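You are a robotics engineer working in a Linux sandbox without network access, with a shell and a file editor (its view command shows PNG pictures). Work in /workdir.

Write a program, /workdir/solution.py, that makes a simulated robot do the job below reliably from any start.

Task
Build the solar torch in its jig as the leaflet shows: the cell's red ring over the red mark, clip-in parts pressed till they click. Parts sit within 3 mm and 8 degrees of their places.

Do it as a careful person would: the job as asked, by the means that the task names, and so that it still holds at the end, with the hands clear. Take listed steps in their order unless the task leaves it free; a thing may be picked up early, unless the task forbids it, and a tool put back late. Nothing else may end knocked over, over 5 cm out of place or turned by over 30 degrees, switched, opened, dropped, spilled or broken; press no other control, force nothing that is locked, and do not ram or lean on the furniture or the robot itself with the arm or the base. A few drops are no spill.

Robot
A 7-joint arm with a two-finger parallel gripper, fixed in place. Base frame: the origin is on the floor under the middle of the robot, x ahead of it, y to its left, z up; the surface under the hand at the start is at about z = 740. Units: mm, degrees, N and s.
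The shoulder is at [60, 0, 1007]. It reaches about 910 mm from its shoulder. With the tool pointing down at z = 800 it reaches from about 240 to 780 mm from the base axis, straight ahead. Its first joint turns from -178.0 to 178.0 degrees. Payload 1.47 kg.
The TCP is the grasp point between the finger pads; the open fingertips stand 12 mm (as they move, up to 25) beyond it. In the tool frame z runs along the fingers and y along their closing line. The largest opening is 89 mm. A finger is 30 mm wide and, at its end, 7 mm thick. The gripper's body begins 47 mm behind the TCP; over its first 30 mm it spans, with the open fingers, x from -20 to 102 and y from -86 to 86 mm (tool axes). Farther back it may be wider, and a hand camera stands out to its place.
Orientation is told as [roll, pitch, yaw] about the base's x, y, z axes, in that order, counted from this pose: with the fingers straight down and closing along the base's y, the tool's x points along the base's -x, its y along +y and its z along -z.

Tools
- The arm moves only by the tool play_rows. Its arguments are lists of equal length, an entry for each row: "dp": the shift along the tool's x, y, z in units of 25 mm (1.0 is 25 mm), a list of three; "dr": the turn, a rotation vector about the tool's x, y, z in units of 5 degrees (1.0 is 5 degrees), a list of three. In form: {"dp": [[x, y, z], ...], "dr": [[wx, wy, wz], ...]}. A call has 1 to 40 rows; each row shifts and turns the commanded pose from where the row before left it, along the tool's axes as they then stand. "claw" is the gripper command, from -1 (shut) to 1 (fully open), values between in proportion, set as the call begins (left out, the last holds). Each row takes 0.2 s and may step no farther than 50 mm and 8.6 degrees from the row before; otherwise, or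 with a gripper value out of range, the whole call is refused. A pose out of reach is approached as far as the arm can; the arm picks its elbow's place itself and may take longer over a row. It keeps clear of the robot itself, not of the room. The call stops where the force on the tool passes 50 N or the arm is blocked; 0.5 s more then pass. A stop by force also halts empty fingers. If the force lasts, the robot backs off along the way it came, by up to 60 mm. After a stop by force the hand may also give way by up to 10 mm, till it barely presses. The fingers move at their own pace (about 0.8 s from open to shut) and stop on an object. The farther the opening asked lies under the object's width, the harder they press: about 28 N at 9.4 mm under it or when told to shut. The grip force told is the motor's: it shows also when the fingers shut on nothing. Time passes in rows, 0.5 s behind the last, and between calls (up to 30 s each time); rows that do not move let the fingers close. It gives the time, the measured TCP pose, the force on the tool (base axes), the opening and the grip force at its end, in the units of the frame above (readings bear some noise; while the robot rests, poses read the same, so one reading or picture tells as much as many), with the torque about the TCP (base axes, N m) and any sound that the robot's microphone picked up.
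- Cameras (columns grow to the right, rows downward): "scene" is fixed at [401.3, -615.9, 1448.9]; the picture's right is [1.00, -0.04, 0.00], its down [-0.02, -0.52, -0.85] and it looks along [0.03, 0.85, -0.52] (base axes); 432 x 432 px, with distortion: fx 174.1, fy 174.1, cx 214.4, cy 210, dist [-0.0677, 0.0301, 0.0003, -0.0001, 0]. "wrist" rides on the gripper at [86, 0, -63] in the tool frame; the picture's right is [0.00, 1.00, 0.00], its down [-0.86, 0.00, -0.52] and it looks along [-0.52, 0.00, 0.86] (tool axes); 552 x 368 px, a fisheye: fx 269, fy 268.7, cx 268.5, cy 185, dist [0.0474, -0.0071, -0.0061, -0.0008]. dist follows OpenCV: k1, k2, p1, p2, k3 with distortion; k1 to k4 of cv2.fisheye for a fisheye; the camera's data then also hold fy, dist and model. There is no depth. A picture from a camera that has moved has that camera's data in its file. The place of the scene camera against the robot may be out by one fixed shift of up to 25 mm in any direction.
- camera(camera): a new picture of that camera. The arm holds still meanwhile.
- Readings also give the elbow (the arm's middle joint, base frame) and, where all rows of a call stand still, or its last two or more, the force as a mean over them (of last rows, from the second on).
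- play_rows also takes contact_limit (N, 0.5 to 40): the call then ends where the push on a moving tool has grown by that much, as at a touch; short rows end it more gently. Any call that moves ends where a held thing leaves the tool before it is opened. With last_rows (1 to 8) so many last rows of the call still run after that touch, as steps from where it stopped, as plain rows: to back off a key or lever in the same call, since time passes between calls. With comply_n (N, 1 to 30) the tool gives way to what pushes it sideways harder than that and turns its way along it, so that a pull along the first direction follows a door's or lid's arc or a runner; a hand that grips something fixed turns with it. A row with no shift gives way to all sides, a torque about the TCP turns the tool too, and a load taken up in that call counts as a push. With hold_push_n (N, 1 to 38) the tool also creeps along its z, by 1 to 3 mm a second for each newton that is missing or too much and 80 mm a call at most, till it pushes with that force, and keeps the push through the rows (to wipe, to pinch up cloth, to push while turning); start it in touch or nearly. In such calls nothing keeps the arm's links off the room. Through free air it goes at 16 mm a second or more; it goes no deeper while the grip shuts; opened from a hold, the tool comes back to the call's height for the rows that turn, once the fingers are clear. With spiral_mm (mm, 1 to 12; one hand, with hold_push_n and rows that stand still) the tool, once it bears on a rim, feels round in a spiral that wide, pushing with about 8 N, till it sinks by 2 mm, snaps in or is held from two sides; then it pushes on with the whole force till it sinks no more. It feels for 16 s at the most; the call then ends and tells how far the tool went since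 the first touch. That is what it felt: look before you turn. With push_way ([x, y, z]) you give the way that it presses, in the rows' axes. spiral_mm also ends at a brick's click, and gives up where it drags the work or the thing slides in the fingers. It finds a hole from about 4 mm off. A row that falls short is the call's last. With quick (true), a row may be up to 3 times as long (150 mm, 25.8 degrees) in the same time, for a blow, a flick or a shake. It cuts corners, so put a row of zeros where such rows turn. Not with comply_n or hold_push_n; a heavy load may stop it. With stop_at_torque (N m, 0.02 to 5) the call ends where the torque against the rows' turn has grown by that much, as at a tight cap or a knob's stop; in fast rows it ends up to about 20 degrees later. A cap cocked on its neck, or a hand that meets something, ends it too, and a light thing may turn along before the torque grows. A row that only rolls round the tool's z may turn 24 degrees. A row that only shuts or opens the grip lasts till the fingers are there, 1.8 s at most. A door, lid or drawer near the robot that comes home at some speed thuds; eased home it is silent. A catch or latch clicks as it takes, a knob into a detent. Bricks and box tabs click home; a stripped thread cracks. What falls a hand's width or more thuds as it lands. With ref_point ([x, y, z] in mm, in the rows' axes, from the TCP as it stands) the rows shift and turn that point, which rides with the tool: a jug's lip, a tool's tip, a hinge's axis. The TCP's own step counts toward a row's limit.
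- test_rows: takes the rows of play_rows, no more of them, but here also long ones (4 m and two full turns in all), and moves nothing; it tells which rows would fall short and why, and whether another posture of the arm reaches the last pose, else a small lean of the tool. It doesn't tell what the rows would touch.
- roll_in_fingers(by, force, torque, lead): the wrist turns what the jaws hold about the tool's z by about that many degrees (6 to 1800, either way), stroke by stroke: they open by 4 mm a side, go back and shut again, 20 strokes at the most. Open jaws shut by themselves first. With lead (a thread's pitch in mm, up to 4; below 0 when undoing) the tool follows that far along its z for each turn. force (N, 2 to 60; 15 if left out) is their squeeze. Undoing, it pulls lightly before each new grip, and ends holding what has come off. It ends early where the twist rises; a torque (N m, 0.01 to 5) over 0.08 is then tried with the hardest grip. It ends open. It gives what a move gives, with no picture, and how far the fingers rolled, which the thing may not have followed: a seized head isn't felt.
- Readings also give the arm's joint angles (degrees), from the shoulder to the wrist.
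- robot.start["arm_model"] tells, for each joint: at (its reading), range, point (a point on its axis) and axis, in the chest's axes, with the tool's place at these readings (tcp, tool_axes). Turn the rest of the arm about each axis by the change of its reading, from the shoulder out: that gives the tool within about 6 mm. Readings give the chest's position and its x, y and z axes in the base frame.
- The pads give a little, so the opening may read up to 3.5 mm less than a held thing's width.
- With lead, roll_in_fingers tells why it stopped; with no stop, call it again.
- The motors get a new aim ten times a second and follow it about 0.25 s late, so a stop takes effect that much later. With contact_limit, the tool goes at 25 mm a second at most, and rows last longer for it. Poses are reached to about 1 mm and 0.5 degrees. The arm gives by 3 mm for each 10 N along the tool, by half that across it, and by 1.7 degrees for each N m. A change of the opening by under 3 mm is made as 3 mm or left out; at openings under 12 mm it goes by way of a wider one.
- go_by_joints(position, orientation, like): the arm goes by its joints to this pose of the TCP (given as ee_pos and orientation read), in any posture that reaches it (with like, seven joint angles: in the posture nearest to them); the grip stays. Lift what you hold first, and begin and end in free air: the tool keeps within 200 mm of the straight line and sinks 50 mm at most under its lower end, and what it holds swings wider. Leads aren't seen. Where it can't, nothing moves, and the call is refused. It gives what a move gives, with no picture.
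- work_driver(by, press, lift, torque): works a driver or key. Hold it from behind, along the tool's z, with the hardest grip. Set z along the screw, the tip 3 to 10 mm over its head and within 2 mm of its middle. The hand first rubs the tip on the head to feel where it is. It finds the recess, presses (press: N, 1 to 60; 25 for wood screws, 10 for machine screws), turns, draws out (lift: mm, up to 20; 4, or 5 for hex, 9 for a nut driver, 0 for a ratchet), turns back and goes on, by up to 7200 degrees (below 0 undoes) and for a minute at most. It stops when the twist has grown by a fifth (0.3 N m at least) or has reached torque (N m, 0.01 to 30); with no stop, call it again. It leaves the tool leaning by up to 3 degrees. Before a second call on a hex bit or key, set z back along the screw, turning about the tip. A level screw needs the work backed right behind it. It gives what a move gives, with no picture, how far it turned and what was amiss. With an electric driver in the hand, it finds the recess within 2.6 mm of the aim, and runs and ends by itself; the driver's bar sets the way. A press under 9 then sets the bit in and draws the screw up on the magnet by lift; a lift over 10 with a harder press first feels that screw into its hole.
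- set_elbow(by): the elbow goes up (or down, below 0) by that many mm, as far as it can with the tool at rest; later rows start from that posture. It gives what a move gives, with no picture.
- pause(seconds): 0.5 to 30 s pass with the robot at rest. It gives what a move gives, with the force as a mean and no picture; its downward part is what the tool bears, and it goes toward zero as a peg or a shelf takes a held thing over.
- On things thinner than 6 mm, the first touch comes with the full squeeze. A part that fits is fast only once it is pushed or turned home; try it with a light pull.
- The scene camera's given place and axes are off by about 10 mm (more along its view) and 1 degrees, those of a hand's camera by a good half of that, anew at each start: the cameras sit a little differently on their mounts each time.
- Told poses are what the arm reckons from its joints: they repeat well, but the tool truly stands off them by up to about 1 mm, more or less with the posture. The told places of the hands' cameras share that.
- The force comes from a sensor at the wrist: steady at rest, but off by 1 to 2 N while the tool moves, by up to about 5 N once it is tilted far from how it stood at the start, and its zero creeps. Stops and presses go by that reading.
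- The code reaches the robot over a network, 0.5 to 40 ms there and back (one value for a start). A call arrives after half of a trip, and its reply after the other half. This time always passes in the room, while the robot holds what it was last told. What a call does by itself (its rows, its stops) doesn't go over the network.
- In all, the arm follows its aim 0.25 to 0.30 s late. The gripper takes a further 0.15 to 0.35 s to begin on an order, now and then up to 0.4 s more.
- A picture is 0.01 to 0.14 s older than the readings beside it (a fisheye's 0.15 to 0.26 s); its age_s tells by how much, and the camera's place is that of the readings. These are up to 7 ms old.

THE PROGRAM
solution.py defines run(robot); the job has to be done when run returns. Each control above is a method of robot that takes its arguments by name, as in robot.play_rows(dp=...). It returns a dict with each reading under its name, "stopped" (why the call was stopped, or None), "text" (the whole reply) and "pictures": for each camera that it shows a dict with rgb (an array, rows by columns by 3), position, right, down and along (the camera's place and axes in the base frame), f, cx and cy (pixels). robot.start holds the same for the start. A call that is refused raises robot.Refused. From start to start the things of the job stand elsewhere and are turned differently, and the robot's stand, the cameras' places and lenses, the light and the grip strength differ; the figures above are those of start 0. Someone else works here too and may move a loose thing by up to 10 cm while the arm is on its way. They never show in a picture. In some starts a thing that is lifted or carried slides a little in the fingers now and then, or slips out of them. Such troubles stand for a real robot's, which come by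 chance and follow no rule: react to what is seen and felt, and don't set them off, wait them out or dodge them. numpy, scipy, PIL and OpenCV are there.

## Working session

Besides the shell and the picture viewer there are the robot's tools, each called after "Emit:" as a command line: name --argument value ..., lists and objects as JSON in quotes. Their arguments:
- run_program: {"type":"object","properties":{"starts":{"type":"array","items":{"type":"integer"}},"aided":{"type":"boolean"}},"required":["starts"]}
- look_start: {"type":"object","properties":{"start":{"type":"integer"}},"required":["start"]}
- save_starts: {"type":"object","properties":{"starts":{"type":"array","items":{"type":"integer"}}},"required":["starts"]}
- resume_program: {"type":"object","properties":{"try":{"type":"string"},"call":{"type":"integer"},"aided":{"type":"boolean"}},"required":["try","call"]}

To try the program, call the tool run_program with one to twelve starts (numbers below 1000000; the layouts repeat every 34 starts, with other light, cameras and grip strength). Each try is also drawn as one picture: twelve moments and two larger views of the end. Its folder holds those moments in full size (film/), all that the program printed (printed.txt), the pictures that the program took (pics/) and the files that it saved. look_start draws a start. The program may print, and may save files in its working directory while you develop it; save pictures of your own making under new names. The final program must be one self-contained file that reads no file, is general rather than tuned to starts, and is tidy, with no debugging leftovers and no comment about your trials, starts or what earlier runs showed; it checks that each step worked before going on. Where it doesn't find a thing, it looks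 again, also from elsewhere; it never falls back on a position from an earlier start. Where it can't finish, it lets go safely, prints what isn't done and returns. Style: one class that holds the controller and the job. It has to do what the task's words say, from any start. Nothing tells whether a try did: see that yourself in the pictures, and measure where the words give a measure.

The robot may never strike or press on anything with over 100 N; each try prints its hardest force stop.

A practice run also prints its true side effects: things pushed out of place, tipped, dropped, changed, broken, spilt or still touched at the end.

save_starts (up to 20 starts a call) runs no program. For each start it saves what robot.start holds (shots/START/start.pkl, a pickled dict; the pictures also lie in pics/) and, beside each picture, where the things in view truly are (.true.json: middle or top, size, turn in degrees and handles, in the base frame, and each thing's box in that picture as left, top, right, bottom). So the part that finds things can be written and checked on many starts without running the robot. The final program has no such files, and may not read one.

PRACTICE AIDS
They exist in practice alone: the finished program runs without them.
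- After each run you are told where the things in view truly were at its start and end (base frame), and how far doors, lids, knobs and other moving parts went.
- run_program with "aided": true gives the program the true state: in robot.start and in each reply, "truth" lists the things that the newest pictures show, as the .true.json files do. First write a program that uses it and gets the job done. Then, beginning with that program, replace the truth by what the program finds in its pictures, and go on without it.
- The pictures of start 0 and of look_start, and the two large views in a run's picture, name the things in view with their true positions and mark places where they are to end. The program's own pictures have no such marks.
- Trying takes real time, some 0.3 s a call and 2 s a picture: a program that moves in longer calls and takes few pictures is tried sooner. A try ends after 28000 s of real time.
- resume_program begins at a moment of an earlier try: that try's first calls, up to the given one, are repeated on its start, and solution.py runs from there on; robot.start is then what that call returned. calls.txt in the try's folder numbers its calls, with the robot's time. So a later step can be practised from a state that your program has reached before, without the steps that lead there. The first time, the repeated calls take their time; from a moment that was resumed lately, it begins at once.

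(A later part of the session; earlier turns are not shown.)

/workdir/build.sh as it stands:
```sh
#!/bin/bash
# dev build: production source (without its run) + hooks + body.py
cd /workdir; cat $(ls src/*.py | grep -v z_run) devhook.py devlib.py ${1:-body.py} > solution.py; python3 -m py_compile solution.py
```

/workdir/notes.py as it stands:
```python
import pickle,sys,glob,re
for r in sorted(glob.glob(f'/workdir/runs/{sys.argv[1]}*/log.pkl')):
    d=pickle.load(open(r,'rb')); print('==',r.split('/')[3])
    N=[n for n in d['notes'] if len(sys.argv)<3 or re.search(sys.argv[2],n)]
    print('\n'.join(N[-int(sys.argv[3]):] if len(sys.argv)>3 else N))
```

View /workdir/runs/075_start1014/film.png

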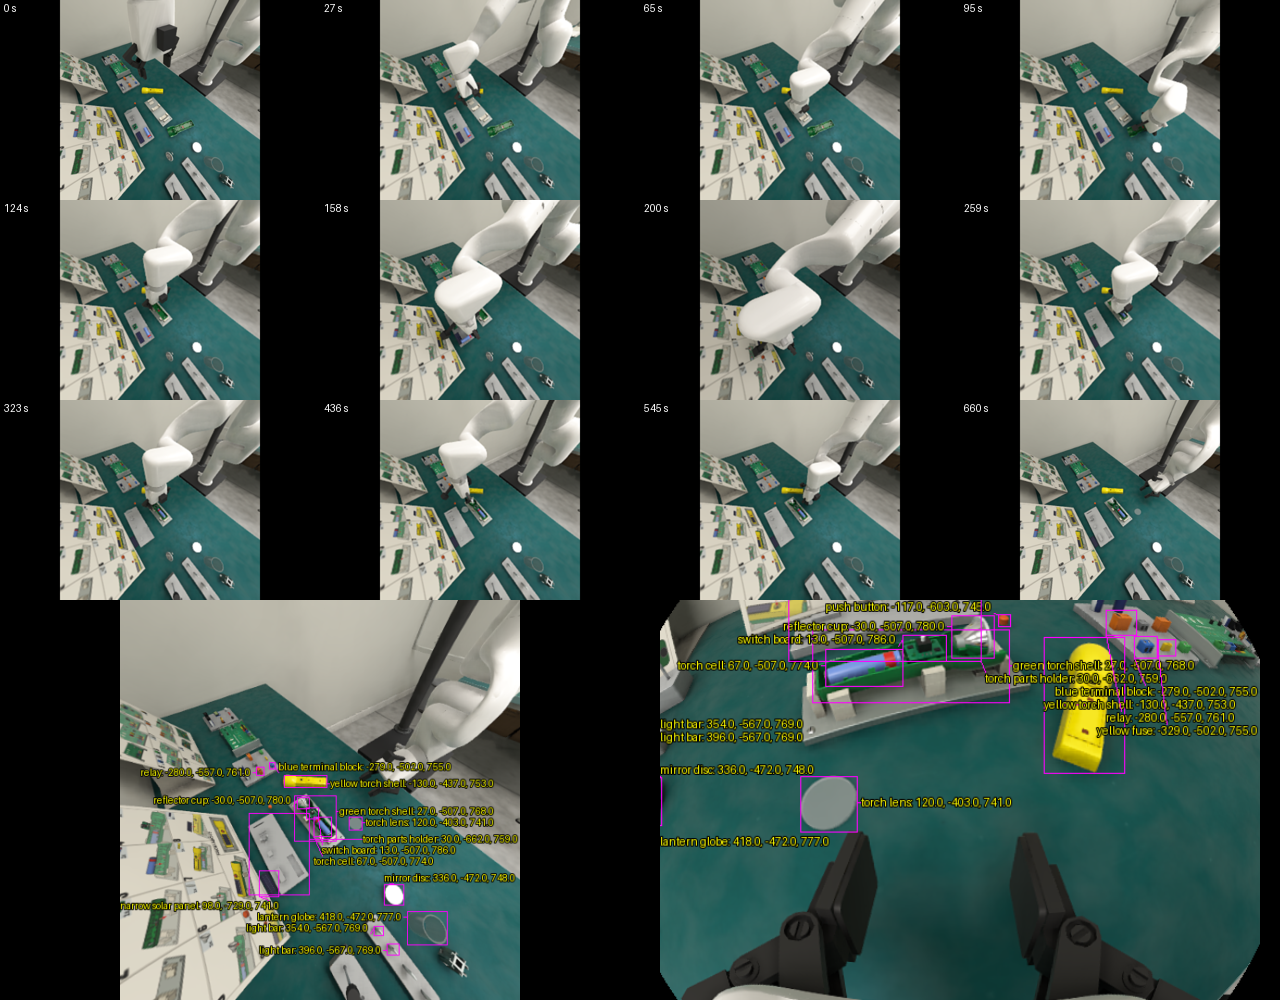

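View /workdir/runs/075_start1017/film.png

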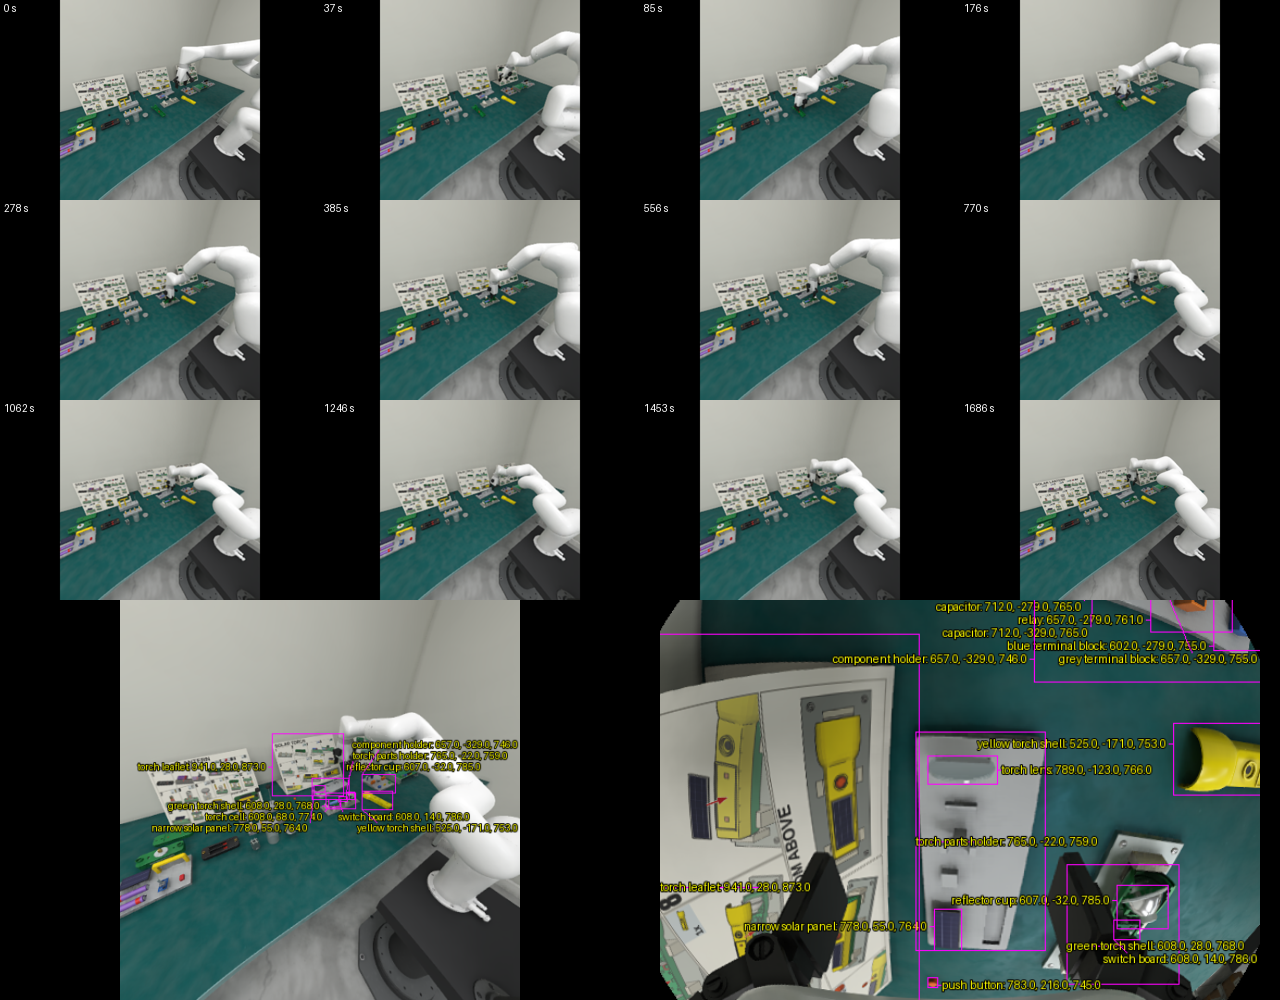

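```bash
cd /workdir; cat b1011.py; cat devhook.py devlib.py; sed -n 235,370p runs/075_start1014/calls.txt | cut -c1-100 | awk '{printf "%s:%s:%s ", $1,$2,substr($4,1,4)}'
```

```text
def run(robot):
    b=Dev(robot); b.restore('064_start1011','yellow shell'); b.robot.n=453; b.vacant=[]; b.read(robot.start); b.aim=b.tool.copy(); b.opening=22
    name='solar panel'; b.astray.add(name); b.taken.add(name); b.where[name]=b.jig@shift(-50,55,0)
    try: b.snaps=0; b.attempt(b.install,name); print('OK',name)
    except Trouble as e: print('FAILED',e)
    finally: b.dump()


import pickle as _pk, sys as _sys, os as _os
class _Counting:
    def __init__(s,r,n=0): s.r=r; s.n=n; s.start=r.start; s.Refused=r.Refused; s.trace=[]
    def __getattr__(s,k):
        f=getattr(s.r,k)
        def g(**kw):
            d=f(**kw); s.n+=1
            if k!='camera': s.trace.append((s.n,k,{a:b for a,b in kw.items() if a not in('dp','dr')},{a:b for a,b in d.items() if a not in('pictures','truth')}))
            return d
        return g
class Dev(TorchBuilder):
    log=None
    def __init__(self,robot):
        super().__init__(_Counting(robot)); self.log=[]; self.notes=[]; self.truth={}; self.marks={}
    def look(self):
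        d=self.robot.camera(camera="wrist"); p=d["pictures"]["wrist"]
        tag=getattr(self,'tag',None) or '/'.join(_sys._getframe(k).f_code.co_name for k in (2,1))
        self.log.append(dict(tag=tag,pic=p,pos=self.tool[:3,3].copy(),gap=self.gap,truth=d.get('truth'),mount=self.mount.copy(),t=self.reply['time'],n=self.robot.n))
        self.truth={**self.truth,**{t['name']:t for t in d.get('truth') or []}}
        return self.wrist_view(p,self.tool[:3,3],self.gap)
    def state(self):
        import copy
        return copy.deepcopy({k:v for k,v in self.__dict__.items() if k not in('robot','log','marks','reply','views','notes')})
    def mark(self,name):
        self.marks[name]=(self.robot.n,self.state()); print('MARK',name,self.robot.n,'t',self.reply['time'])
    def restore(self,run,name):
        n,st=_pk.load(open(f'/workdir/runs/{run}/log.pkl','rb'))['marks'][name]
        self.__dict__.update(st); self.robot.n=n
    def note(self,*w):
        self.notes.append(f"{self.robot.n} "+' '.join(str(x) for x in w))
    def attempt(self,step,*a):
        def logged(*a):
            try: return step(*a)
            except Trouble as e: self.note('!!',type(e).__name__,e); raise
        r=super().attempt(logged,*a)
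        self.marks[a[0] if a and isinstance(a[0],str) else step.__name__]=(self.robot.n,self.state()); return r
    def say(self,what,ref=None):
        f=self.tool if ref is None else inverse(ref)@self.tool
        y,l=yaw_and_lean(f); extra=[w for w in self.reply['text'].split('\n') if 'heard' in w or 'stopp' in w]
        print(self.robot.n,what,f[:3,3].round(2),'yaw',round(y,2),'lean',l[:2].round(2),'F',(self.force-self.zero).round(1),'gap',self.gap,*extra)
    def dump(self):
        _pk.dump(dict(log=self.log,state=self.state(),marks=self.marks,trace=self.robot.trace,notes=self.notes),open('log.pkl','wb'))
def sh(f): return '(%.1f %.1f %.1f y%.1f p%.1f r%.1f)'%(*f[:3,3],heading(f),-np.degrees(np.arcsin(f[2,0])),np.degrees(np.arctan2(f[2,1],f[2,2])))
np.set_printoptions(suppress=True,precision=2)

235:484.5:test 236:484.6:test 237:485.0:test 238:485.1:test 239:485.2:test 240:485.8:test 241:488.1:test 242:489.6:test 243:489.6:test 244:489.7:test 245:489.9:test 246:489.9:test 247:490.2:test 248:490.2:test 249:490.5:test 250:490.6:test 251:491.0:test 252:491.1:test 253:491.2:test 254:491.8:test 255:494.0:test 256:495.4:test 257:495.4:test 258:495.5:test 259:495.6:test 260:495.6:test 261:495.7:test 262:495.8:test 263:495.8:test 264:496.1:test 265:496.1:test 266:496.4:test 267:496.4:test 268:496.8:test 269:496.9:test 270:496.9:test 271:497.5:test 272:499.3:test 273:501.7:play 274:506.1:play 275:508.1:play 276:508.1:came 277:511.7:play 278:513.5:play 279:515.2:play 280:517.0:play 281:518.7:play 282:520.7:play 283:523.4:play 284:524.5:play 285:525.9:play 286:527.2:play 287:528.2:play 288:530.5:play 289:535.5:play 290:537.3:play 291:540.2:play 292:542.5:play 293:543.7:play 294:544.9:play 295:547.6:play 296:549.0:play 297:551.9:play 298:552.0:came 299:556.5:play 300:556.6:came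 301:561.1:play 302:561.2:came 303:566.0:test 304:566.1:test 305:566.1:test 306:566.2:test 307:566.2:test 308:566.3:test 309:566.3:test 310:566.8:test 311:567.4:test 312:567.9:test 313:567.9:test 314:568.0:test 315:568.1:test 316:568.1:test 317:576.1:play 318:581.3:play 319:582.7:play 320:587.9:play 321:587.9:came 322:592.5:play 323:592.5:came 324:597.1:play 325:597.1:came 326:607.1:play 327:608.3:go_b 328:612.9:play 329:612.9:came 330:617.5:play 331:617.5:came 332:622.1:play 333:622.1:came 334:628.7:test 335:628.7:test 336:628.8:test 337:628.8:test 338:628.9:test 339:629.4:test 340:629.8:test 341:629.9:test 342:629.9:test 343:630.4:test 344:630.5:test 345:630.6:test 346:634.5:play 347:641.2:play 348:643.2:play 349:643.2:came 350:645.2:play 351:646.0:play 352:646.8:play 353:647.5:play 354:648.3:play 355:649.0:play 356:649.8:play 357:650.5:play 358:651.3:play 359:652.1:play 360:652.8:play 361:653.6:play 362:654.4:play 363:655.1:play 364:655.9:play 365:656.6:play 366:657.4:play 367:658.1:play 368:658.9:play 369:659.6:play 370:660.4:play 
```

```bash
cd /workdir && cat full.py && ./build.sh full.py && cat src/a_head.py
```

```text
def run(robot):
    b=Dev(robot)
    try: b.build()
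    finally: b.dump()
"""Builds the solar torch in its jig, guided by the wrist camera and the force sensor.

Frames: the torch's x runs from its tail to its head, z points up and the origin lies in the middle
of the plane in which the two shells meet. Poses are 4x4 matrices; units are mm, degrees and N.
"""
from functools import lru_cache, partial
from itertools import product
from types import SimpleNamespace

import cv2
import numpy as np
from scipy.ndimage import gaussian_filter1d
from scipy.spatial import ConvexHull
from scipy.spatial.transform import Rotation

DOWN = np.diag([-1.0, 1.0, -1.0])
UP = np.array([0.0, 0.0, 1.0])
CAMERA = np.array([[0.0, -0.8558, -0.5173, 86.1],      # the wrist camera in the tool's frame
                   [1.0, 0.0, 0.0, 0.0],
                   [0.0, -0.5173, 0.8558, -62.7],
                   [0.0, 0.0, 0.0, 1.0]])
SHOULDER = np.array([60.0, 0.0, 1007.0])
REACH = 642.0                 # from the shoulder to the wrist, with the elbow still a little bent
OPEN = 89.0
CLEAR_HEIGHT = 120.0
TALLEST = 70.0                # no thing of the kit stands higher over the bench
LEAN = 63.0
ENOUGH_ROOM = 2.5
UNSEEN = 0.5                  # what a point out of sight counts for in a search by colour
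SAG, DRIFT = 0.4, 0.16        # how far the arm gives, upward and outward, for each newton of pressing


# ---------------------------------------------------------------------------------- geometry

def turn(vector):
    """Rotation matrix of a rotation vector in degrees."""
    return cv2.Rodrigues(np.radians(np.asarray(vector, float)))[0]


def turn_vector(matrix):
    return np.degrees(Rotation.from_matrix(matrix).as_rotvec())


def pose(position=(0, 0, 0), yaw=0.0, pitch=0.0, rotation=None):
    out = np.eye(4)
    out[:3, :3] = turn([0, 0, yaw]) @ turn([0, pitch, 0]) if rotation is None else rotation
    out[:3, 3] = position
    return out


def shift(x=0.0, y=0.0, z=0.0):
    return pose((x, y, z))


def rolled(angle):
    return pose(rotation=turn([angle, 0, 0]))


def apply(frame, points):
    return np.asarray(points, float) @ frame[:3, :3].T + frame[:3, 3]


def inverse(frame):
    return pose(-frame[:3, :3].T @ frame[:3, 3], rotation=frame[:3, :3].T)


def heading(frame):
    return float(np.degrees(np.arctan2(frame[1, 0], frame[0, 0])))


def wrap(angle):
    return (angle + 180.0) % 360.0 - 180.0


def unit(vectors):
    vectors = np.asarray(vectors, float)
    return vectors / (np.linalg.norm(vectors, axis=-1, keepdims=True) + 1e-12)


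def along_axis(position, axis):
    """A frame with x along an axis and y level."""
    return pose(position, np.degrees(np.arctan2(axis[1], axis[0])), -elevation(axis))


def elevation(axis):
    return float(np.degrees(np.arctan2(axis[2], np.hypot(axis[0], axis[1]))))


def hand(position, yaw, pitch=0.0):
    """Pose of the tool. With yaw 0 its camera stands on the -x side and looks towards +x."""
    return pose(position, yaw, pitch) @ pose(rotation=DOWN)


def tip_depth(gap):
    """How far the fingertips stand beyond the TCP at this opening."""
    return np.sqrt(55.0 ** 2 - (gap / 2 - 9.0) ** 2) - 29.85


def azimuth(position):
    return float(np.degrees(np.arctan2(position[1] - SHOULDER[1], position[0] - SHOULDER[0])))


def outward(position):
    return unit((position - SHOULDER) * [1, 1, 0])


def overreach(tool):
    """How much too short the arm is for a pose of the tool."""
    position, along, out = tool[:3, 3], tool[:3, 2], outward(tool[:3, 3])
    wrist = position - 247 * along - 76 * unit(out - (out @ along) * along)
    return max(0.0, np.linalg.norm(wrist - SHOULDER) - REACH)


def within_reach(tool):
    """The same pose or, where the arm is too short for it, one that leans outward about the fingertips."""
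    tips = pose(apply(tool, (0, 0, 22)))
    for _ in range(4):
        lean = np.cross(outward(tips[:3, 3]), UP) * min(10.0, overreach(tool) / 4.7)
        tool = tips @ pose(rotation=turn(lean)) @ inverse(tips) @ tool
    return tool


def yaw_and_lean(tool):
    """Splits the tool's turn into a yaw and a lean from the upright."""
    axis = np.cross(UP, -tool[:3, 2])
    lean = unit(axis) * np.degrees(np.arctan2(np.linalg.norm(axis), -tool[2, 2]))
    return heading(turn(-lean) @ tool[:3, :3] @ DOWN), lean


def lean_of(tool):
    return float(np.degrees(np.arccos(np.clip(-tool[2, 2], -1, 1))))


def wrist_angle(tool):
    """The angle that the last joint takes at this pose of the tool."""
    return wrap(azimuth(tool[:3, 3]) + 180.0 - yaw_and_lean(tool)[0])


def easier(tool):
    """The same pose, or the one turned half round where that keeps the last joint off its end."""
    return tool if abs(wrist_angle(tool)) < 150 else tool @ pose(yaw=180)


# ----------------------------------------------------------------------------------- cameras

def project(view, points):
    """Pixels of points that are given in the camera's own axes."""
    radius = np.hypot(points[..., 0], points[..., 1]) + 1e-9
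    k = view.dist
    if view.fisheye:
        angle = np.arctan2(radius, points[..., 2])
        a2 = angle * angle
        bent = angle * (1 + a2 * (k[0] + a2 * (k[1] + a2 * (k[2] + a2 * k[3]))))
    else:
        slope = np.minimum(radius / np.maximum(points[..., 2], 1e-6), 3.0)
        bent = slope * (1 + k[0] * slope ** 2 + k[1] * slope ** 4)
    return points[..., :2] * (bent / radius)[..., None] * view.focal + view.centre


def pixels(view, points):
    """Pixels of points that are given in the base frame."""
    return project(view, (np.asarray(points, float) - view.pose[:3, 3]) @ view.pose[:3, :3])


def sample(image, where, outside=0.0):
    where = np.asarray(where, np.float32)
    grid = where if where.ndim == 3 else where[None]
    out = cv2.remap(image, grid[..., 0], grid[..., 1], cv2.INTER_LINEAR,
                    borderMode=cv2.BORDER_CONSTANT, borderValue=outside)
    return out if where.ndim == 3 else out[0]


def cue(view, name):
    """A picture in which one kind of surface stands out."""
    if name not in view.cues:
        red, green, blue = cv2.split(view.rgb)
        view.cues[name] = {
            "any": lambda: view.rgb,
            "cool": lambda: cv2.GaussianBlur((green + blue) / 2 - red, (0, 0), 1.0).clip(-28, 28),
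            "vivid": lambda: 2 * view.rgb - view.rgb.mean(2, keepdims=True),
            "glass": lambda: np.dstack([1.15 * view.rgb, 7 * cue(view, "cool")]),
            "light": lambda: red,
            "dark": lambda: -np.maximum(red, green),
            "red": lambda: red - np.maximum(green, blue),
            "yellow": lambda: (red + green) / 2 - blue,
            "green": lambda: green - (red + blue) / 2,
        }[name]()
    return view.cues[name]


def plan_view(view, image, frame, x_range, y_range, step):
    """The image as seen from above in the x-y plane of a frame, and where that is in sight."""
    xs, ys = np.meshgrid(np.arange(*x_range, step), np.arange(*y_range, step))
    where = pixels(view, apply(frame, np.dstack([xs, ys, np.zeros_like(xs)])))
    return sample(image, where), sample(view.clear, where)


def best_views(views, point, count=4):
    """The numbers of the nearest views that have a point in plain sight."""
    in_sight = [k for k, view in enumerate(views)
                if sample(view.clear, pixels(view, point + 12 * np.vstack([np.eye(3), -np.eye(3)]))).mean() > 0.8]
    return sorted(in_sight, key=lambda k: np.linalg.norm(views[k].pose[:3, 3] - point))[:count]


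def cover(view, name):
    """Per pixel, from 0 to 1: how much it looks like this material."""
    def ramp(value, low, high):
        return ((value - low) / (high - low)).clip(0, 1)

    if name not in view.covers:
        red, green, blue = cv2.split(cv2.GaussianBlur(view.rgb, (0, 0), 0.7) + 4)
        warm, cool = red / green, blue / green
        view.covers[name] = {
            "bench": lambda: ramp(warm, 0.8, 0.65) * ramp(np.abs(cool - 1), 0.4, 0.3),
            "other": lambda: 1 - cover(view, "bench"),
            "grey": lambda: ramp(warm, 0.65, 0.85) * ramp(cool, 0.5, 0.65) * ramp(red, 25, 50),
            "black": lambda: ramp(warm, 0.7, 0.85) * ramp(cool, 1.4, 1.25) * ramp(green, 105, 80),
            "yellow": lambda: ramp(cool, 0.65, 0.45) * ramp(warm, 0.75, 0.9) * ramp(warm, 1.5, 1.3),
            "green": lambda: ramp(cool, 0.8, 0.62) * ramp(warm, 0.8, 0.65),
            "board": lambda: ramp(cool, 0.9, 0.8) * ramp(cool, 0.5, 0.6) * ramp(warm, 0.76, 0.62),
            "orange": lambda: ramp(warm, 1.3, 1.7) * ramp(red / blue, 1.6, 2.2),
            "blue": lambda: ramp(cool, 1.12, 1.27) * ramp(blue / red, 1.15, 1.3) * ramp(warm, 0.55, 0.7),
        }[name]()
    return view.covers[name]


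def tint(view, names):
    return np.max([cover(view, name) for name in names], 0)


def best_matches(plan, outline, angles, count, step):
    """Where a filled outline with a free margin matches a map best: score, column, row and angle of each place."""
    size = np.linalg.norm(outline, axis=1).max()
    half = int((size + 9) / step) + 2
    scores = []
    for angle in angles:
        inside = np.zeros((2 * half + 1,) * 2, np.uint8)
        corners = np.asarray(outline) @ turn([0, 0, angle])[:2, :2].T / step + half
        cv2.fillPoly(inside, [np.round(corners * 16).astype(np.int32)], 1, shift=4)
        away = cv2.distanceTransform(1 - inside, cv2.DIST_L2, 3) * step
        border = (away > 3) & (away <= 9)
        scores.append(cv2.filter2D(plan, -1, inside / inside.sum() - border / border.sum(),
                                   borderType=cv2.BORDER_CONSTANT))
    best, which = np.max(scores, 0), np.argmax(scores, 0)
    found = []
    for _ in range(count):
        _, score, _, (column, row) = cv2.minMaxLoc(best)
        found.append((score, column, row, angles[which[row, column]]))
        cv2.circle(best, (column, row), int((size + 10) / step), -1, -1)
    return found
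```

Emit:
run_program --starts '[1014,1017]' --aided true

```text
start 1014: the program ran to its end; ended at 613 s after 315 calls; force stops 0; side effects: none; picture: runs/076_start1014/film.png
truly, at the start (base frame, mm): green torch shell middle [208.0, -466.0, 751.0], turned -107.0 degrees; switch board middle [34.0, -683.0, 769.0], turned 177.0 degrees; reflector cup middle [273.0, -608.0, 753.0], turned -93.0 degrees; torch lens middle [-74.0, -668.0, 766.0], turned 177.0 degrees; torch cell middle [107.0, -642.0, 758.0], turned -3.0 degrees; yellow torch shell middle [-130.0, -437.0, 753.0], turned -132.0 degrees; narrow solar panel middle [104.0, -689.0, 764.0], turned 177.0 degrees; push button middle [-117.0, -603.0, 745.0], turned -63.0 degrees; torch parts holder middle [30.0, -662.0, 759.0], turned 177.0 degrees; torch leaflet middle [28.0, -841.0, 873.0], turned 180.0 degrees; thumb bolt middle [351.0, -673.0, 814.0], turned -180.0 degrees
truly, at the end (base frame, mm): green torch shell middle [27.0, -508.0, 768.0], turned -180.0 degrees; yellow torch shell middle [27.0, -508.0, 793.0], turned -180.0 degrees; narrow solar panel middle [64.0, -507.0, 799.0], turned -179.0 degrees; push button middle [13.0, -508.0, 802.0], turned -139.0 degrees; torch parts holder middle [30.0, -663.0, 759.0], turned 177.0 degrees; torch leaflet middle [28.0, -841.0, 873.0], turned 180.0 degrees; blue terminal block middle [-279.0, -502.0, 755.0], turned 180.0 degrees; relay middle [-280.0, -557.0, 761.0], turned 180.0 degrees; mirror disc middle [336.0, -472.0, 748.0], turned -180.0 degrees; capacitor middle [-280.0, -612.0, 765.0], turned -180.0 degrees; light bar middle [354.0, -567.0, 769.0], turned -180.0 degrees; thumb bolt middle [351.0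, -673.0, 814.0], turned -180.0 degrees; grey terminal block middle [-329.0, -557.0, 755.0], turned 180.0 degrees; component holder middle [-330.0, -557.0, 746.0], turned -180.0 degrees; light bar middle [396.0, -567.0, 769.0], turned -180.0 degrees; capacitor middle [-330.0, -612.0, 765.0], turned 0.0 degrees
The torch is built.

start 1017: the program ran to its end; ended at 1212 s after 634 calls; force stops 0; side effects: none; picture: runs/076_start1017/film.png
truly, at the start (base frame, mm): green torch shell middle [557.0, 210.0, 751.0], turned 8.0 degrees; switch board middle [785.0, -14.0, 769.0], turned -83.0 degrees; reflector cup middle [683.0, 25.0, 753.0], turned -65.0 degrees; torch lens middle [790.0, -123.0, 766.0], turned -83.0 degrees; torch cell middle [732.0, 50.0, 758.0], turned 97.0 degrees; yellow torch shell middle [525.0, -171.0, 753.0], turned 10.0 degrees; narrow solar panel middle [778.0, 56.0, 764.0], turned -83.0 degrees; torch parts holder middle [765.0, -21.0, 759.0], turned -83.0 degrees; blue terminal block middle [602.0, -279.0, 755.0], turned -90.0 degrees; relay middle [657.0, -279.0, 761.0], turned -90.0 degrees; mirror disc middle [572.0, 336.0, 748.0], turned -90.0 degrees; capacitor middle [712.0, -279.0, 765.0], turned -90.0 degrees; yellow fuse middle [602.0, -329.0, 755.0], turned -90.0 degrees; light bar middle [667.0, 355.0, 769.0], turned -90.0 degrees; grey terminal block middle [657.0, -329.0, 755.0], turned -90.0 degrees; thumb bolt middle [773.0, 352.0, 814.0], turned -90.0 degrees
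truly, at the end (base frame, mm): green torch shell middle [607.0, 27.0, 768.0], turned -90.0 degrees; yellow torch shell middle [607.0, 27.0, 793.0], turned -90.0 degrees; narrow solar panel middle [607.0, 64.0, 799.0], turned -90.0 degrees; push button middle [607.0, 13.0, 802.0], turned -98.0 degrees; torch parts holder middle [765.0, -21.0, 759.0], turned -83.0 degrees; torch leaflet middle [941.0, 28.0, 873.0], turned -90.0 degrees; mirror disc middle [572.0, 336.0, 748.0], turned -90.0 degrees; light bar middle [667.0, 355.0, 769.0], turned -90.0 degrees; thumb bolt middle [773.0, 352.0, 814.0], turned -90.0 degrees; light bar middle [667.0, 397.0, 769.0], turned -90.0 degrees; component holder middle [657.0, -329.0, 746.0], turned -90.0 degrees; lantern globe middle [572.0, 418.0, 777.0], turned -90.0 degrees; thumb bolt middle [773.0, 404.0, 814.0], turned -90.0 degrees; light bar holder middle [667.0, 418.0, 749.0], turned -90.0 degrees; light bar middle [667.0, 439.0, 769.0], turned -90.0 degrees
Trying again: stopped in row 4: the held thing left the tool; the commanded pose is now the measured one.
Trying again: stopped in row 21: the held thing left the tool; the commanded pose is now the measured one.
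Trying again: the push button is not home.
Trying again: the push button is not home.
The torch is built.
```

```bash
cd /workdir && cat mont.py | head -20; ls runs/075_start1017/pics/*.png | xargs -n1 basename | cut -d_ -f1 | tr '\n' ' '; echo; python3 notes.py 076_start1017 | cut -c1-150 | tail -75; sed -n 105,180p src/c_parts.py
```

```text
import sys,cv2,numpy as np
def mont(files,out,cols,scale=1.0,interp=cv2.INTER_CUBIC):
    ims=[cv2.imread(f) if isinstance(f,str) else f for f in files]
    ims=[cv2.resize(i,None,fx=scale,fy=scale,interpolation=interp) for i in ims]
    h=max(i.shape[0] for i in ims);w=max(i.shape[1] for i in ims)
    rows=(len(ims)+cols-1)//cols
    M=np.zeros((rows*h,cols*w,3),np.uint8)
    for k,i in enumerate(ims):
        M[k//cols*h:k//cols*h+i.shape[0],k%cols*w:k%cols*w+i.shape[1]]=i
    cv2.imwrite(out,M)
if __name__=='__main__':
    mont(sys.argv[4:],sys.argv[1],int(sys.argv[2]),float(sys.argv[3]))
000 000 004 007 009 012 014 017 019 022 024 027 029 032 045 050 061 064 066 071 074 076 079 081 083 088 107 111 119 129 132 136 147 170 172 177 184 191 193 195 198 200 202 204 212 230 232 234 240 248 267 269 273 280 286 293 305 307 309 311 313 315 320 335 338 340 342 344 346 348 350 353 366 379 382 384 386 388 390 392 394 396 412 425 438 440 442 446 457 462 472 474 476 478 481 483 487 498 503 513 515 517 519 521 523 527 541 546 559 562 564 566 568 570 574 586 588 590 593 595 597 599 601 603 613 623 636 638 640 644 655 661 673 675 677 679 681 683 687 699 704 715 717 719 721 723 725 730 742 747 759 761 763 766 768 770 774 786 791 802 804 807 809 811 813 817 826 831 
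168 last look (-0.4 0.5 -1.1 y0.2 p-0.1 r0.1) 0.89
175 held reflector 0.5 0.7 0.75
179 lowered 0 0 (-0.3 0.2 3.7 y-0.3 p-0.2 r-0.1) 0.0 None
186 top reflector -0.6 -0.6 0
190 torch (-0.1 -0.5 40.0 y-0.2 p-0.0 r0.0) 0.83
190 seated reflector (-0.4 0.1 -0.0 y-0.2 p-0.1 r0.0) 0.79
192 looked lens 0.8 (152.0 182.4 26.0 y7.1 p-0.0 r0.0)
192 grip lens 2.5 0.7 True 46 58 (9.1 -7.1 18.5 y177.5 p5.5 r160.9) 7
196 last look (-0.8 -0.1 0.0 y-0.0 p-0.0 r0.0) 0.81
205 held lens 0.3 0.0 0.73
210 lowered 0 0 (-0.0 0.4 5.0 y0.1 p-0.1 r-0.3) 0.2 None
217 top lens -0.2 -0.2 0
222 top lens -0.7 -0.7 0
226 torch (-0.4 -0.5 40.0 y-0.5 p-0.0 r0.0) 0.82
226 seated lens (-0.9 -0.2 0.1 y0.1 p-0.5 r-0.0) 0.78
228 looked yellow shell 0.64 (199.4 -82.8 0.0 y99.8 p-0.0 r0.0)
228 grip yellow shell 2.5 0.1 True 39.6 51.6 (-10.0 0.0 27.1 y-0.0 p-0.0 r180.0) 0
232 last look (0.0 0.1 0.0 y-0.0 p-0.0 r0.0) 0.6
240 held yellow shell 0.3 0.5 0.73
248 lowered 0 0 (0.2 0.1 3.0 y0.1 p0.0 r0.3) 6.2 None
262 top yellow shell 1.0 -0.3 1
266 torch (-0.7 -0.3 40.0 y-0.4 p-0.0 r0.0) 0.55
266 seated yellow shell (0.1 -0.1 -0.6 y0.2 p-1.0 r0.6) 0.74
268 looked solar panel 0.93 (-26.8 171.2 22.0 y7.0 p-0.0 r0.0)
268 grip solar panel 2.5 0.8 True 26 38 (-0.0 -0.2 24.7 y-0.0 p-0.0 r-179.5) 1
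272 last look (0.1 -0.0 0.0 y-0.0 p-0.0 r0.0) 0.95
284 held solar panel 0.4 0.0 0.8
287 lowered 0 0 (0.1 0.5 1.8 y-0.1 p-0.0 r0.1) 19.0 None
301 top solar panel 1.0 -0.1 1
305 torch (-1.1 -0.5 40.0 y0.1 p-0.0 r0.0) 0.49
305 seated solar panel (-0.3 -0.7 0.0 y-0.3 p-0.1 r0.1) 0.86
309 looked push button 1.0 (-187.1 176.8 -0.2 y-0.0 p-0.0 r0.0)
310 grip push button 2.5 21.5 False 13 25 (-5.8 -0.0 31.5 y0.0 p-15.0 r180.0) 15
314 last look (-0.2 0.0 0.0 y-0.0 p-0.0 r0.0) 0.96
321 aside (0.0 -112.0 2.9 y-180.0 p0.0 r0.0) 15
322 !! Miss stopped in row 4: the held thing left the tool; the commanded pose is now the measured one
329 looked push button 0.98 (-190.5 177.1 -0.6 y89.9 p0.7 r-0.7)
335 looked push button 0.98 (-190.2 176.8 -0.3 y89.8 p5.0 r-1.8)
336 grip push button 2.5 21.5 False 13 25 (-5.8 0.0 31.5 y0.0 p-15.0 r180.0) 15
340 last look (-0.0 0.3 0.0 y-0.0 p-0.0 r0.0) 1.0
350 aside (-0.0 -112.0 2.9 y-180.0 p0.0 r0.0) 15
351 !! Miss stopped in row 21: the held thing left the tool; the commanded pose is now the measured one
359 looked push button 1.0 (35.6 -99.5 6.4 y-40.3 p65.2 r-75.0)
365 looked push button 0.99 (35.8 -100.3 7.0 y-48.6 p61.0 r-89.1)
371 looked push button 0.99 (35.6 -100.1 7.7 y-52.0 p61.0 r-92.4)
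386 grip push button 2.5 35.6 False 13 25 (-22.6 0.0 17.0 y115.5 p-90.0 r-115.6) 2
390 last look (0.1 -0.1 0.9 y0.0 p0.0 r0.0) 1.0
399 aside (0.0 -112.0 5.5 y-180.0 p30.2 r0.0) 60
413 looked push button 0.99 (-0.6 -114.5 0.7 y94.7 p0.8 r1.4)
413 grip push button 2.5 0.0 True 13 25 (0.0 0.0 28.6 y-0.0 p-0.0 r180.0) 0
417 last look (0.4 0.1 0.0 y0.0 p-0.0 r0.0) 0.96
428 held push button -0.3 0.0 0.8
436 lowered 0 0 (-0.3 -0.3 -0.2 y-0.2 p0.1 r-0.1) 20.4 None
451 top push button 0.1 0.1 0
452 !! Miss the push button is not home
459 looked push button 1.0 (13.9 -0.8 56.7 y-5.0 p-1.1 r-0.6)
471 top push button -0.1 0.1 0
472 !! Miss the push button is not home
479 looked push button 0.99 (13.7 0.2 67.8 y-5.0 p-0.5 r178.9)
487 looked push button 0.98 (13.7 0.3 67.8 y-4.9 p-0.9 r177.7)
529 grip push button 2.5 142.8 False 13 25 (-14.1 0.0 -18.8 y180.0 p-60.0 r-0.0) 60
533 last look (-0.1 0.2 0.0 y0.0 p0.0 r-0.0) 0.42
542 aside (0.0 -112.0 22.2 y-180.0 p75.1 r0.0) 45
556 looked push button 1.0 (2.3 -111.3 6.5 y-130.8 p82.8 r53.9)
572 grip push button 2.5 36.6 False 13 25 (-22.6 -0.0 19.0 y-95.2 p-90.0 r95.2) 7
576 last look (-0.0 -0.1 0.2 y0.0 p0.0 r-0.0) 0.98
582 aside (-0.0 -112.0 5.5 y-180.0 p30.1 r0.0) 60
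598 looked push button 0.98 (2.0 -112.6 -0.1 y94.7 p4.8 r8.1)
598 grip push button 2.5 0.0 True 13 25 (0.0 0.0 28.6 y-0.0 p-0.0 r180.0) 0
602 last look (0.7 0.0 0.0 y-0.0 p-0.0 r0.0) 0.98
609 held push button 0.2 0.0 0.8
617 lowered 0 0 (0.2 0.4 2.5 y0.0 p-0.1 r0.0) 22.6 None
629 top push button 1.2 0.0 1
633 torch (0.1 0.2 40.0 y0.1 p-0.0 r0.0) 0.54
633 seated push button (0.3 -0.2 -0.1 y0.0 p0.0 r0.0) 0.99
        tool = pose(rotation=turn(-unit(yaw_and_lean(at_rest)[1]) * left)) @ at_rest
        bottom, (x, y, _) = lowest(spec.figure.bulk, tool @ held), (tool @ held)[:3, 3]
        fall = max(0, bottom - lowest(bodies[:6], tool), bottom - lowest(bodies[6:], tool) + 8)
        cost = fall / 1.5 + max(0, lean_of(tool) - 45) / 5 + 12 * left / spec.rights + 80 * (left > spec.rights + 3)
        yield cost, shift(-x, -y, 3 + fall - bottom) @ tool


def new_part(figure, seat, grip, holds, hover, gate, squeeze=12.0, home=None, rest=pose(), rights=50, likes=(pose(),),
             outline=None, colours=(), circles=None, mark=None, under=None, in_hand=None, tops=(), clips=False,
             ledge=None, sure=0.55):
    """What the job needs to know of a part.

    seat: its frame in the torch; home: its frame in the holder; rest: its frame when it lies on the bench;
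    rights: the tilt from which it falls back to rest; likes: turns that leave it as it is;
    grip: the hold that sets it in; holds: those to move it by; squeeze: how far under its width the fingers are sent;
    outline, colours, circles: what it is searched by;
    mark: a box round the edges that tell it best; under, in_hand: how it looks overturned and between the fingers;
    sure: the share of its edges that has to be found;
    hover: a height over the seat at which it touches nothing; gate: it has gone in if it gets lower than this,
    or if the fingertips get down to the ledge of the torch;
    tops: x and z of points on it once it is home, with the hand's yaw to touch them; clips: it has to click.
    """
    return SimpleNamespace(**locals())


SPINS = [rolled(angle) for angle in range(0, 360, 15)]
BOWL = solid(REFLECTOR.bulk[2].corners * [1, 0.85, 0.85] + [3, 0, 0])
PARTS = {
    "green shell": new_part(
        GREEN, seat=pose(), grip=new_hold((-24, 0, -12.5), 39.6), holds=shell_holds(GREEN, (-12.5, -4.5)),
        hover=18, gate=2.5, rest=pose((0, 0, 22.5), pitch=-4.2), rights=65, outline=SHELL_OUTLINE, colours=["green"],
        mark=box((-21, -5), (-9, 9), (-16, -14)), under=shape(half_shell(-1, "green"))),
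    "cell": new_part(
        CELL, seat=shift(-39.7, 0, -6), grip=new_hold((0, 0, 0.5), 18),
        holds=[new_hold((0, 0, 0), 18), new_hold((0, 0, 0), 64.6, True)],
        hover=19, gate=8.0, home=pose((-75, -24, 18), 180), rest=shift(z=9), likes=SPINS, outline=rectangle(32, 9),
        colours=["blue", "orange"], tops=[(-39.7, 2.5, 180)], clips=True, ledge=2.5),
    "switch board": new_part(
        BOARD, seat=shift(15.3, 0, -1.2), grip=new_hold((0, 0, 8.3), 12, False, BARE_BOARD.bulk),
        holds=[new_hold((0, 0, 8.3), 12, True, BARE_BOARD.bulk), new_hold((0, 0, 0.8), 27, thin=True),
               new_hold((0, 0, 0.8), 31, True, thin=True)],
        hover=8, gate=2.2, home=shift(-5, 20, 22), rights=76, outline=rectangle(15, 13), colours=["board"],
        mark=box((-4, 4), (-4, 4), (14, 15)), under=shape(BARE_BOARD.solids, bulk=BOARD.bulk), in_hand=BARE_BOARD,
        sure=0.66),
    "reflector": new_part(
        REFLECTOR, seat=shift(69.8), grip=new_hold((0, 0, -1), 45.6),
        holds=[new_hold((0, 0, -1), 45.6), new_hold((-21.7, 0, -1), 16, False, [REFLECTOR.bulk[0], BOWL])],
        hover=14, gate=1.0, rest=pose((0, 0, 20), pitch=-32), rights=35, likes=SPINS, outline=disc(20),
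        circles=[(0, 22.8, 2), (1.3, 19.4, 1), (-24.8, 8, 1)], mark=box((-30, -5), (-30, 30), (-30, 30)),
        tops=[(43.5, 8, 90)], ledge=0, sure=0.52),
    "lens": new_part(
        LENS, seat=shift(77.7), grip=new_hold((11.4, 0, -1), 46, thin=True), holds=[new_hold((0, 0, 0), 46, thin=True)],
        hover=14, gate=1.0, home=shift(104, 14, 26), rest=pose((0, 0, 1.5), pitch=90),
        likes=[spin @ pose(yaw=yaw) for yaw in (0, 180) for spin in SPINS], outline=disc(28) + disc(18)[::-1],
        circles=[(-0.7, 22.7, 1), (0.7, 22.7, 1)], tops=[(87.7, 22.2, 180), (43.5, 8, 90)], ledge=0, sure=0.52),
    "yellow shell": new_part(
        YELLOW, seat=pose(), grip=new_hold((-10, 0, 5.5), 39.6), holds=shell_holds(YELLOW, (5.5, 12)),
        hover=14, gate=6.0, rights=65, outline=SHELL_OUTLINE, colours=["yellow"],
        mark=box((-65, 22), (-6, 6), (17, 18)), under=shape(half_shell(1, "yellow")),
        tops=[(-37, 17.4, 180)], clips=True, sure=0.5),
    "solar panel": new_part(
        PANEL, seat=shift(-36.8, 0, 17.4), grip=new_hold((0, 0, 2.2), 26, thin=True),
        holds=[*(new_hold((x, 0, 1.5), 26, thin=True) for x in (0, -18, 18)),
               new_hold((0, 0, 1.5), 64, True, thin=True)],
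        hover=8, gate=4.0, squeeze=4, home=shift(-75, 22, 22), rights=76, outline=rectangle(32, 13),
        colours=["blue", "black"], tops=[(-37, 20.3, 180)], clips=True, sure=0.62),
    "push button": new_part(
        BUTTON, seat=shift(15, 0, 17.1), grip=new_hold((0, 0, 6), 13),
        holds=[new_hold((0, 0, z), 13) for z in (6, 8, 9.7, 4, 2, 0.3)],
        hover=10, gate=5.0, squeeze=4, rights=32, likes=[pose(yaw=yaw) for yaw in range(0, 360, 15)], outline=disc(6.5),
        colours=["orange"], tops=[(15, 27.1, 180)], clips=True),
}
OVERLAP = 2.5                 # how far the fingertips reach beyond a hold
RISE = 2.9                    # how far over a thin hold they begin to feel
FIGURES = {"jig": JIG, "holder": HOLDER, "leaflet": LEAFLET, **{name: spec.figure for name, spec in PARTS.items()}}
LOOSE = ("push button", "reflector", "yellow shell")
```

```bash
cd /workdir && P=runs/075_start1017/pics; python3 mont.py v/m.png 3 0.8 $(for n in 293 305 307 309 320 335 338 340 342 344 346 348; do echo $P/${n}_wrist.png; done); sed -n 268,335p runs/075_start1017/calls.txt | awk '{printf "%s:%s:%s ", $1,$2,substr($4,1,4)}'; cat runs/075_start1017/printed.txt | head -5
```

```text
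268:627.8:play 269:627.9:came 270:632.4:play 271:632.4:came 272:637.1:play 273:637.1:came 274:641.7:play 275:641.7:came 276:646.3:play 277:646.3:came 278:650.6:play 279:653.2:play 280:654.7:play 281:654.7:came 282:658.3:play 283:660.1:play 284:661.8:play 285:663.6:play 286:665.4:play 287:667.3:play 288:670.1:play 289:671.4:play 290:672.8:play 291:673.7:play 292:676.1:play 293:679.5:play 294:681.1:play 295:685.9:play 296:685.9:came 297:690.5:play 298:690.5:came 299:695.0:play 300:695.0:came 301:704.1:play 302:704.1:came 303:708.7:play 304:708.7:came 305:713.3:play 306:713.3:came 307:719.1:play 308:719.1:came 309:723.6:play 310:723.6:came 311:728.2:play 312:728.2:came 313:732.4:test 314:732.5:test 315:732.5:test 316:732.5:test 317:732.5:test 318:732.6:test 319:732.7:test 320:732.8:test 321:733.0:test 322:734.4:play 323:738.1:play 324:739.9:play 325:739.9:came 326:743.7:play 327:745.7:play 328:748.4:play 329:749.8:play 330:750.9:play 331:751.9:play 332:754.2:play 333:754.3:test 334:758.5:play 335:760.8:play Trying again: stopped in row 12: the held thing left the tool; the commanded pose is now the measured one.
Trying again: the switch board met something over its seat.
Trying again: the lens met something over its seat.
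Trying again: stopped in row 14: the held thing left the tool; the commanded pose is now the measured one.
Trying again: stopped in row 19: the held thing left the tool; the commanded pose is now the measured one.
```

View /workdir/v/m.png

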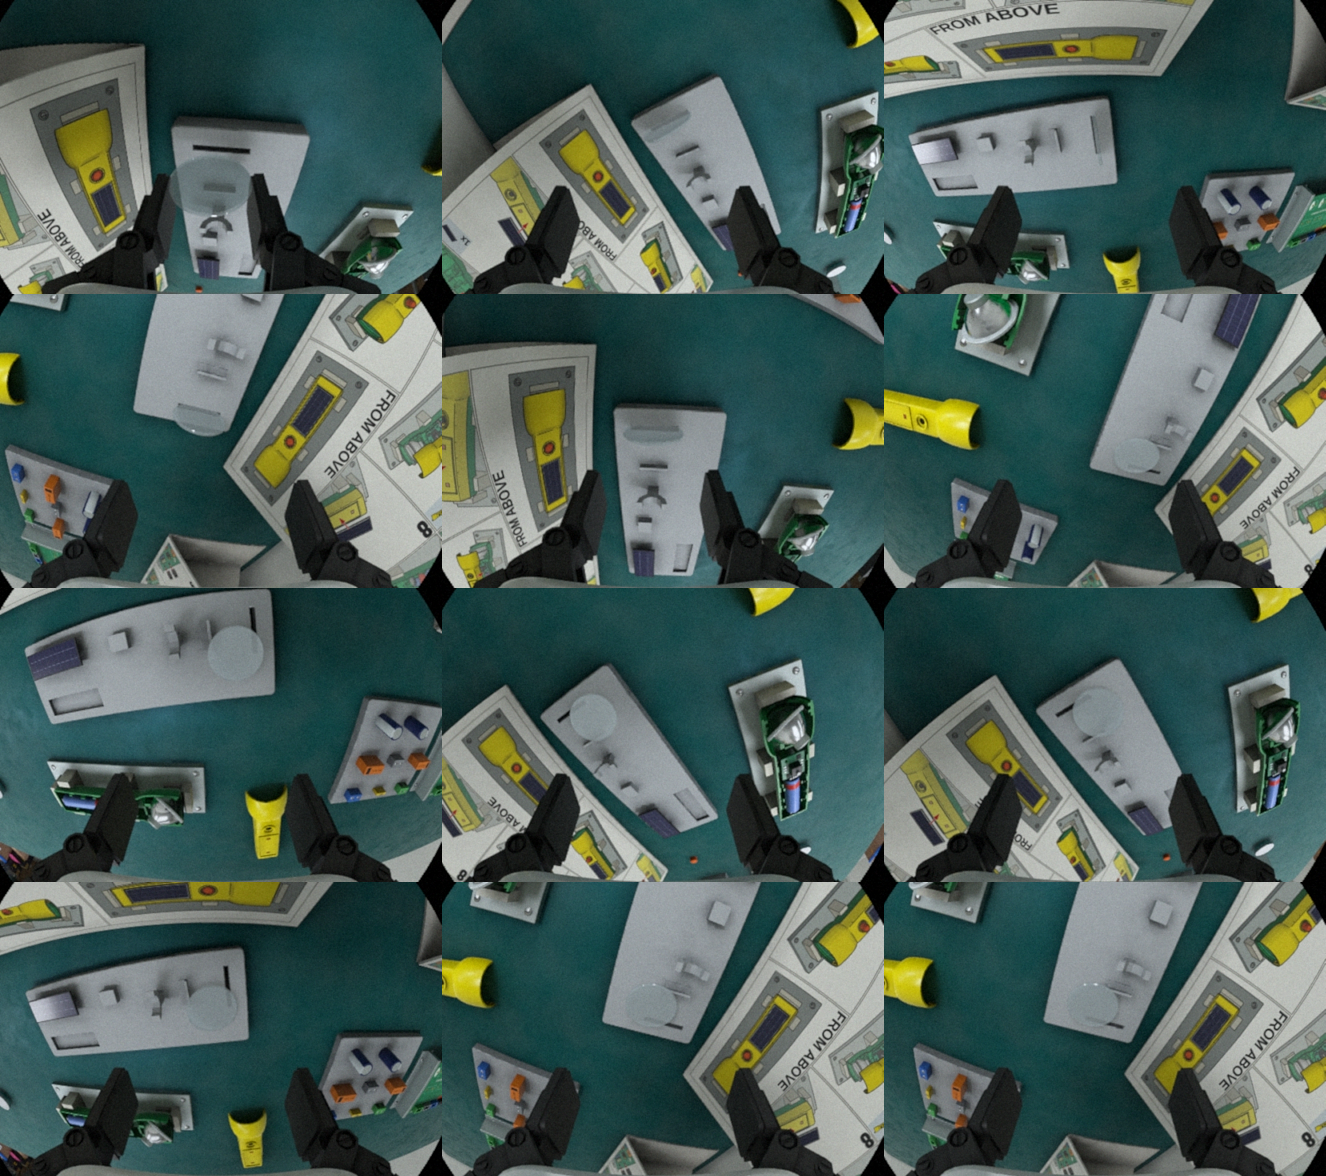

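```bash
cd /workdir && P=runs/075_start1017/pics; python3 mont.py v/m.png 3 0.9 $(for n in 230 232 234 240 248 267 269 273 280 286; do echo $P/${n}_wrist.png; done); sed -n 215,268p runs/075_start1017/calls.txt | awk '{printf "%s:%s:%s ", $1,$2,substr($4,1,4)}'; cat $P/248_wrist.json
```

```text
215:521.7:play 216:523.5:play 217:525.2:play 218:527.0:play 219:530.5:play 220:531.6:play 221:533.0:play 222:534.1:play 223:536.7:play 224:538.0:play 225:542.4:play 226:547.7:play 227:548.8:play 228:550.6:play 229:552.3:play 230:556.5:play 231:556.5:came 232:563.1:play 233:563.1:came 234:564.5:play 235:566.3:play 236:568.1:play 237:568.1:came 238:571.7:play 239:573.6:play 240:574.8:play 241:575.7:play 242:578.1:play 243:581.9:play 244:581.9:came 245:583.1:play 246:584.2:play 247:586.0:play 248:592.6:play 249:592.6:came 250:595.2:play 251:597.0:play 252:598.7:play 253:601.0:play 254:602.1:play 255:604.1:play 256:604.1:came 257:605.5:play 258:607.2:play 259:609.0:play 260:612.3:play 261:613.5:play 262:614.8:play 263:616.4:play 264:619.1:play 265:620.5:play 266:623.2:play 267:623.3:came 268:627.8:play {"position": [608.9, -129.5, 897.9], "right": [-0.9999, -0.0109, 0.0008], "down": [-0.0089, 0.8563, 0.5165], "along": [-0.0062, 0.5163, -0.8563], "f": 269.0, "cx": 268.5, "cy": 185.0, "fy": 268.7, "dist": [0.0474, -0.0071, -0.0061, -0.0008], "model": "fisheye", "age_s": 0.253}
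```

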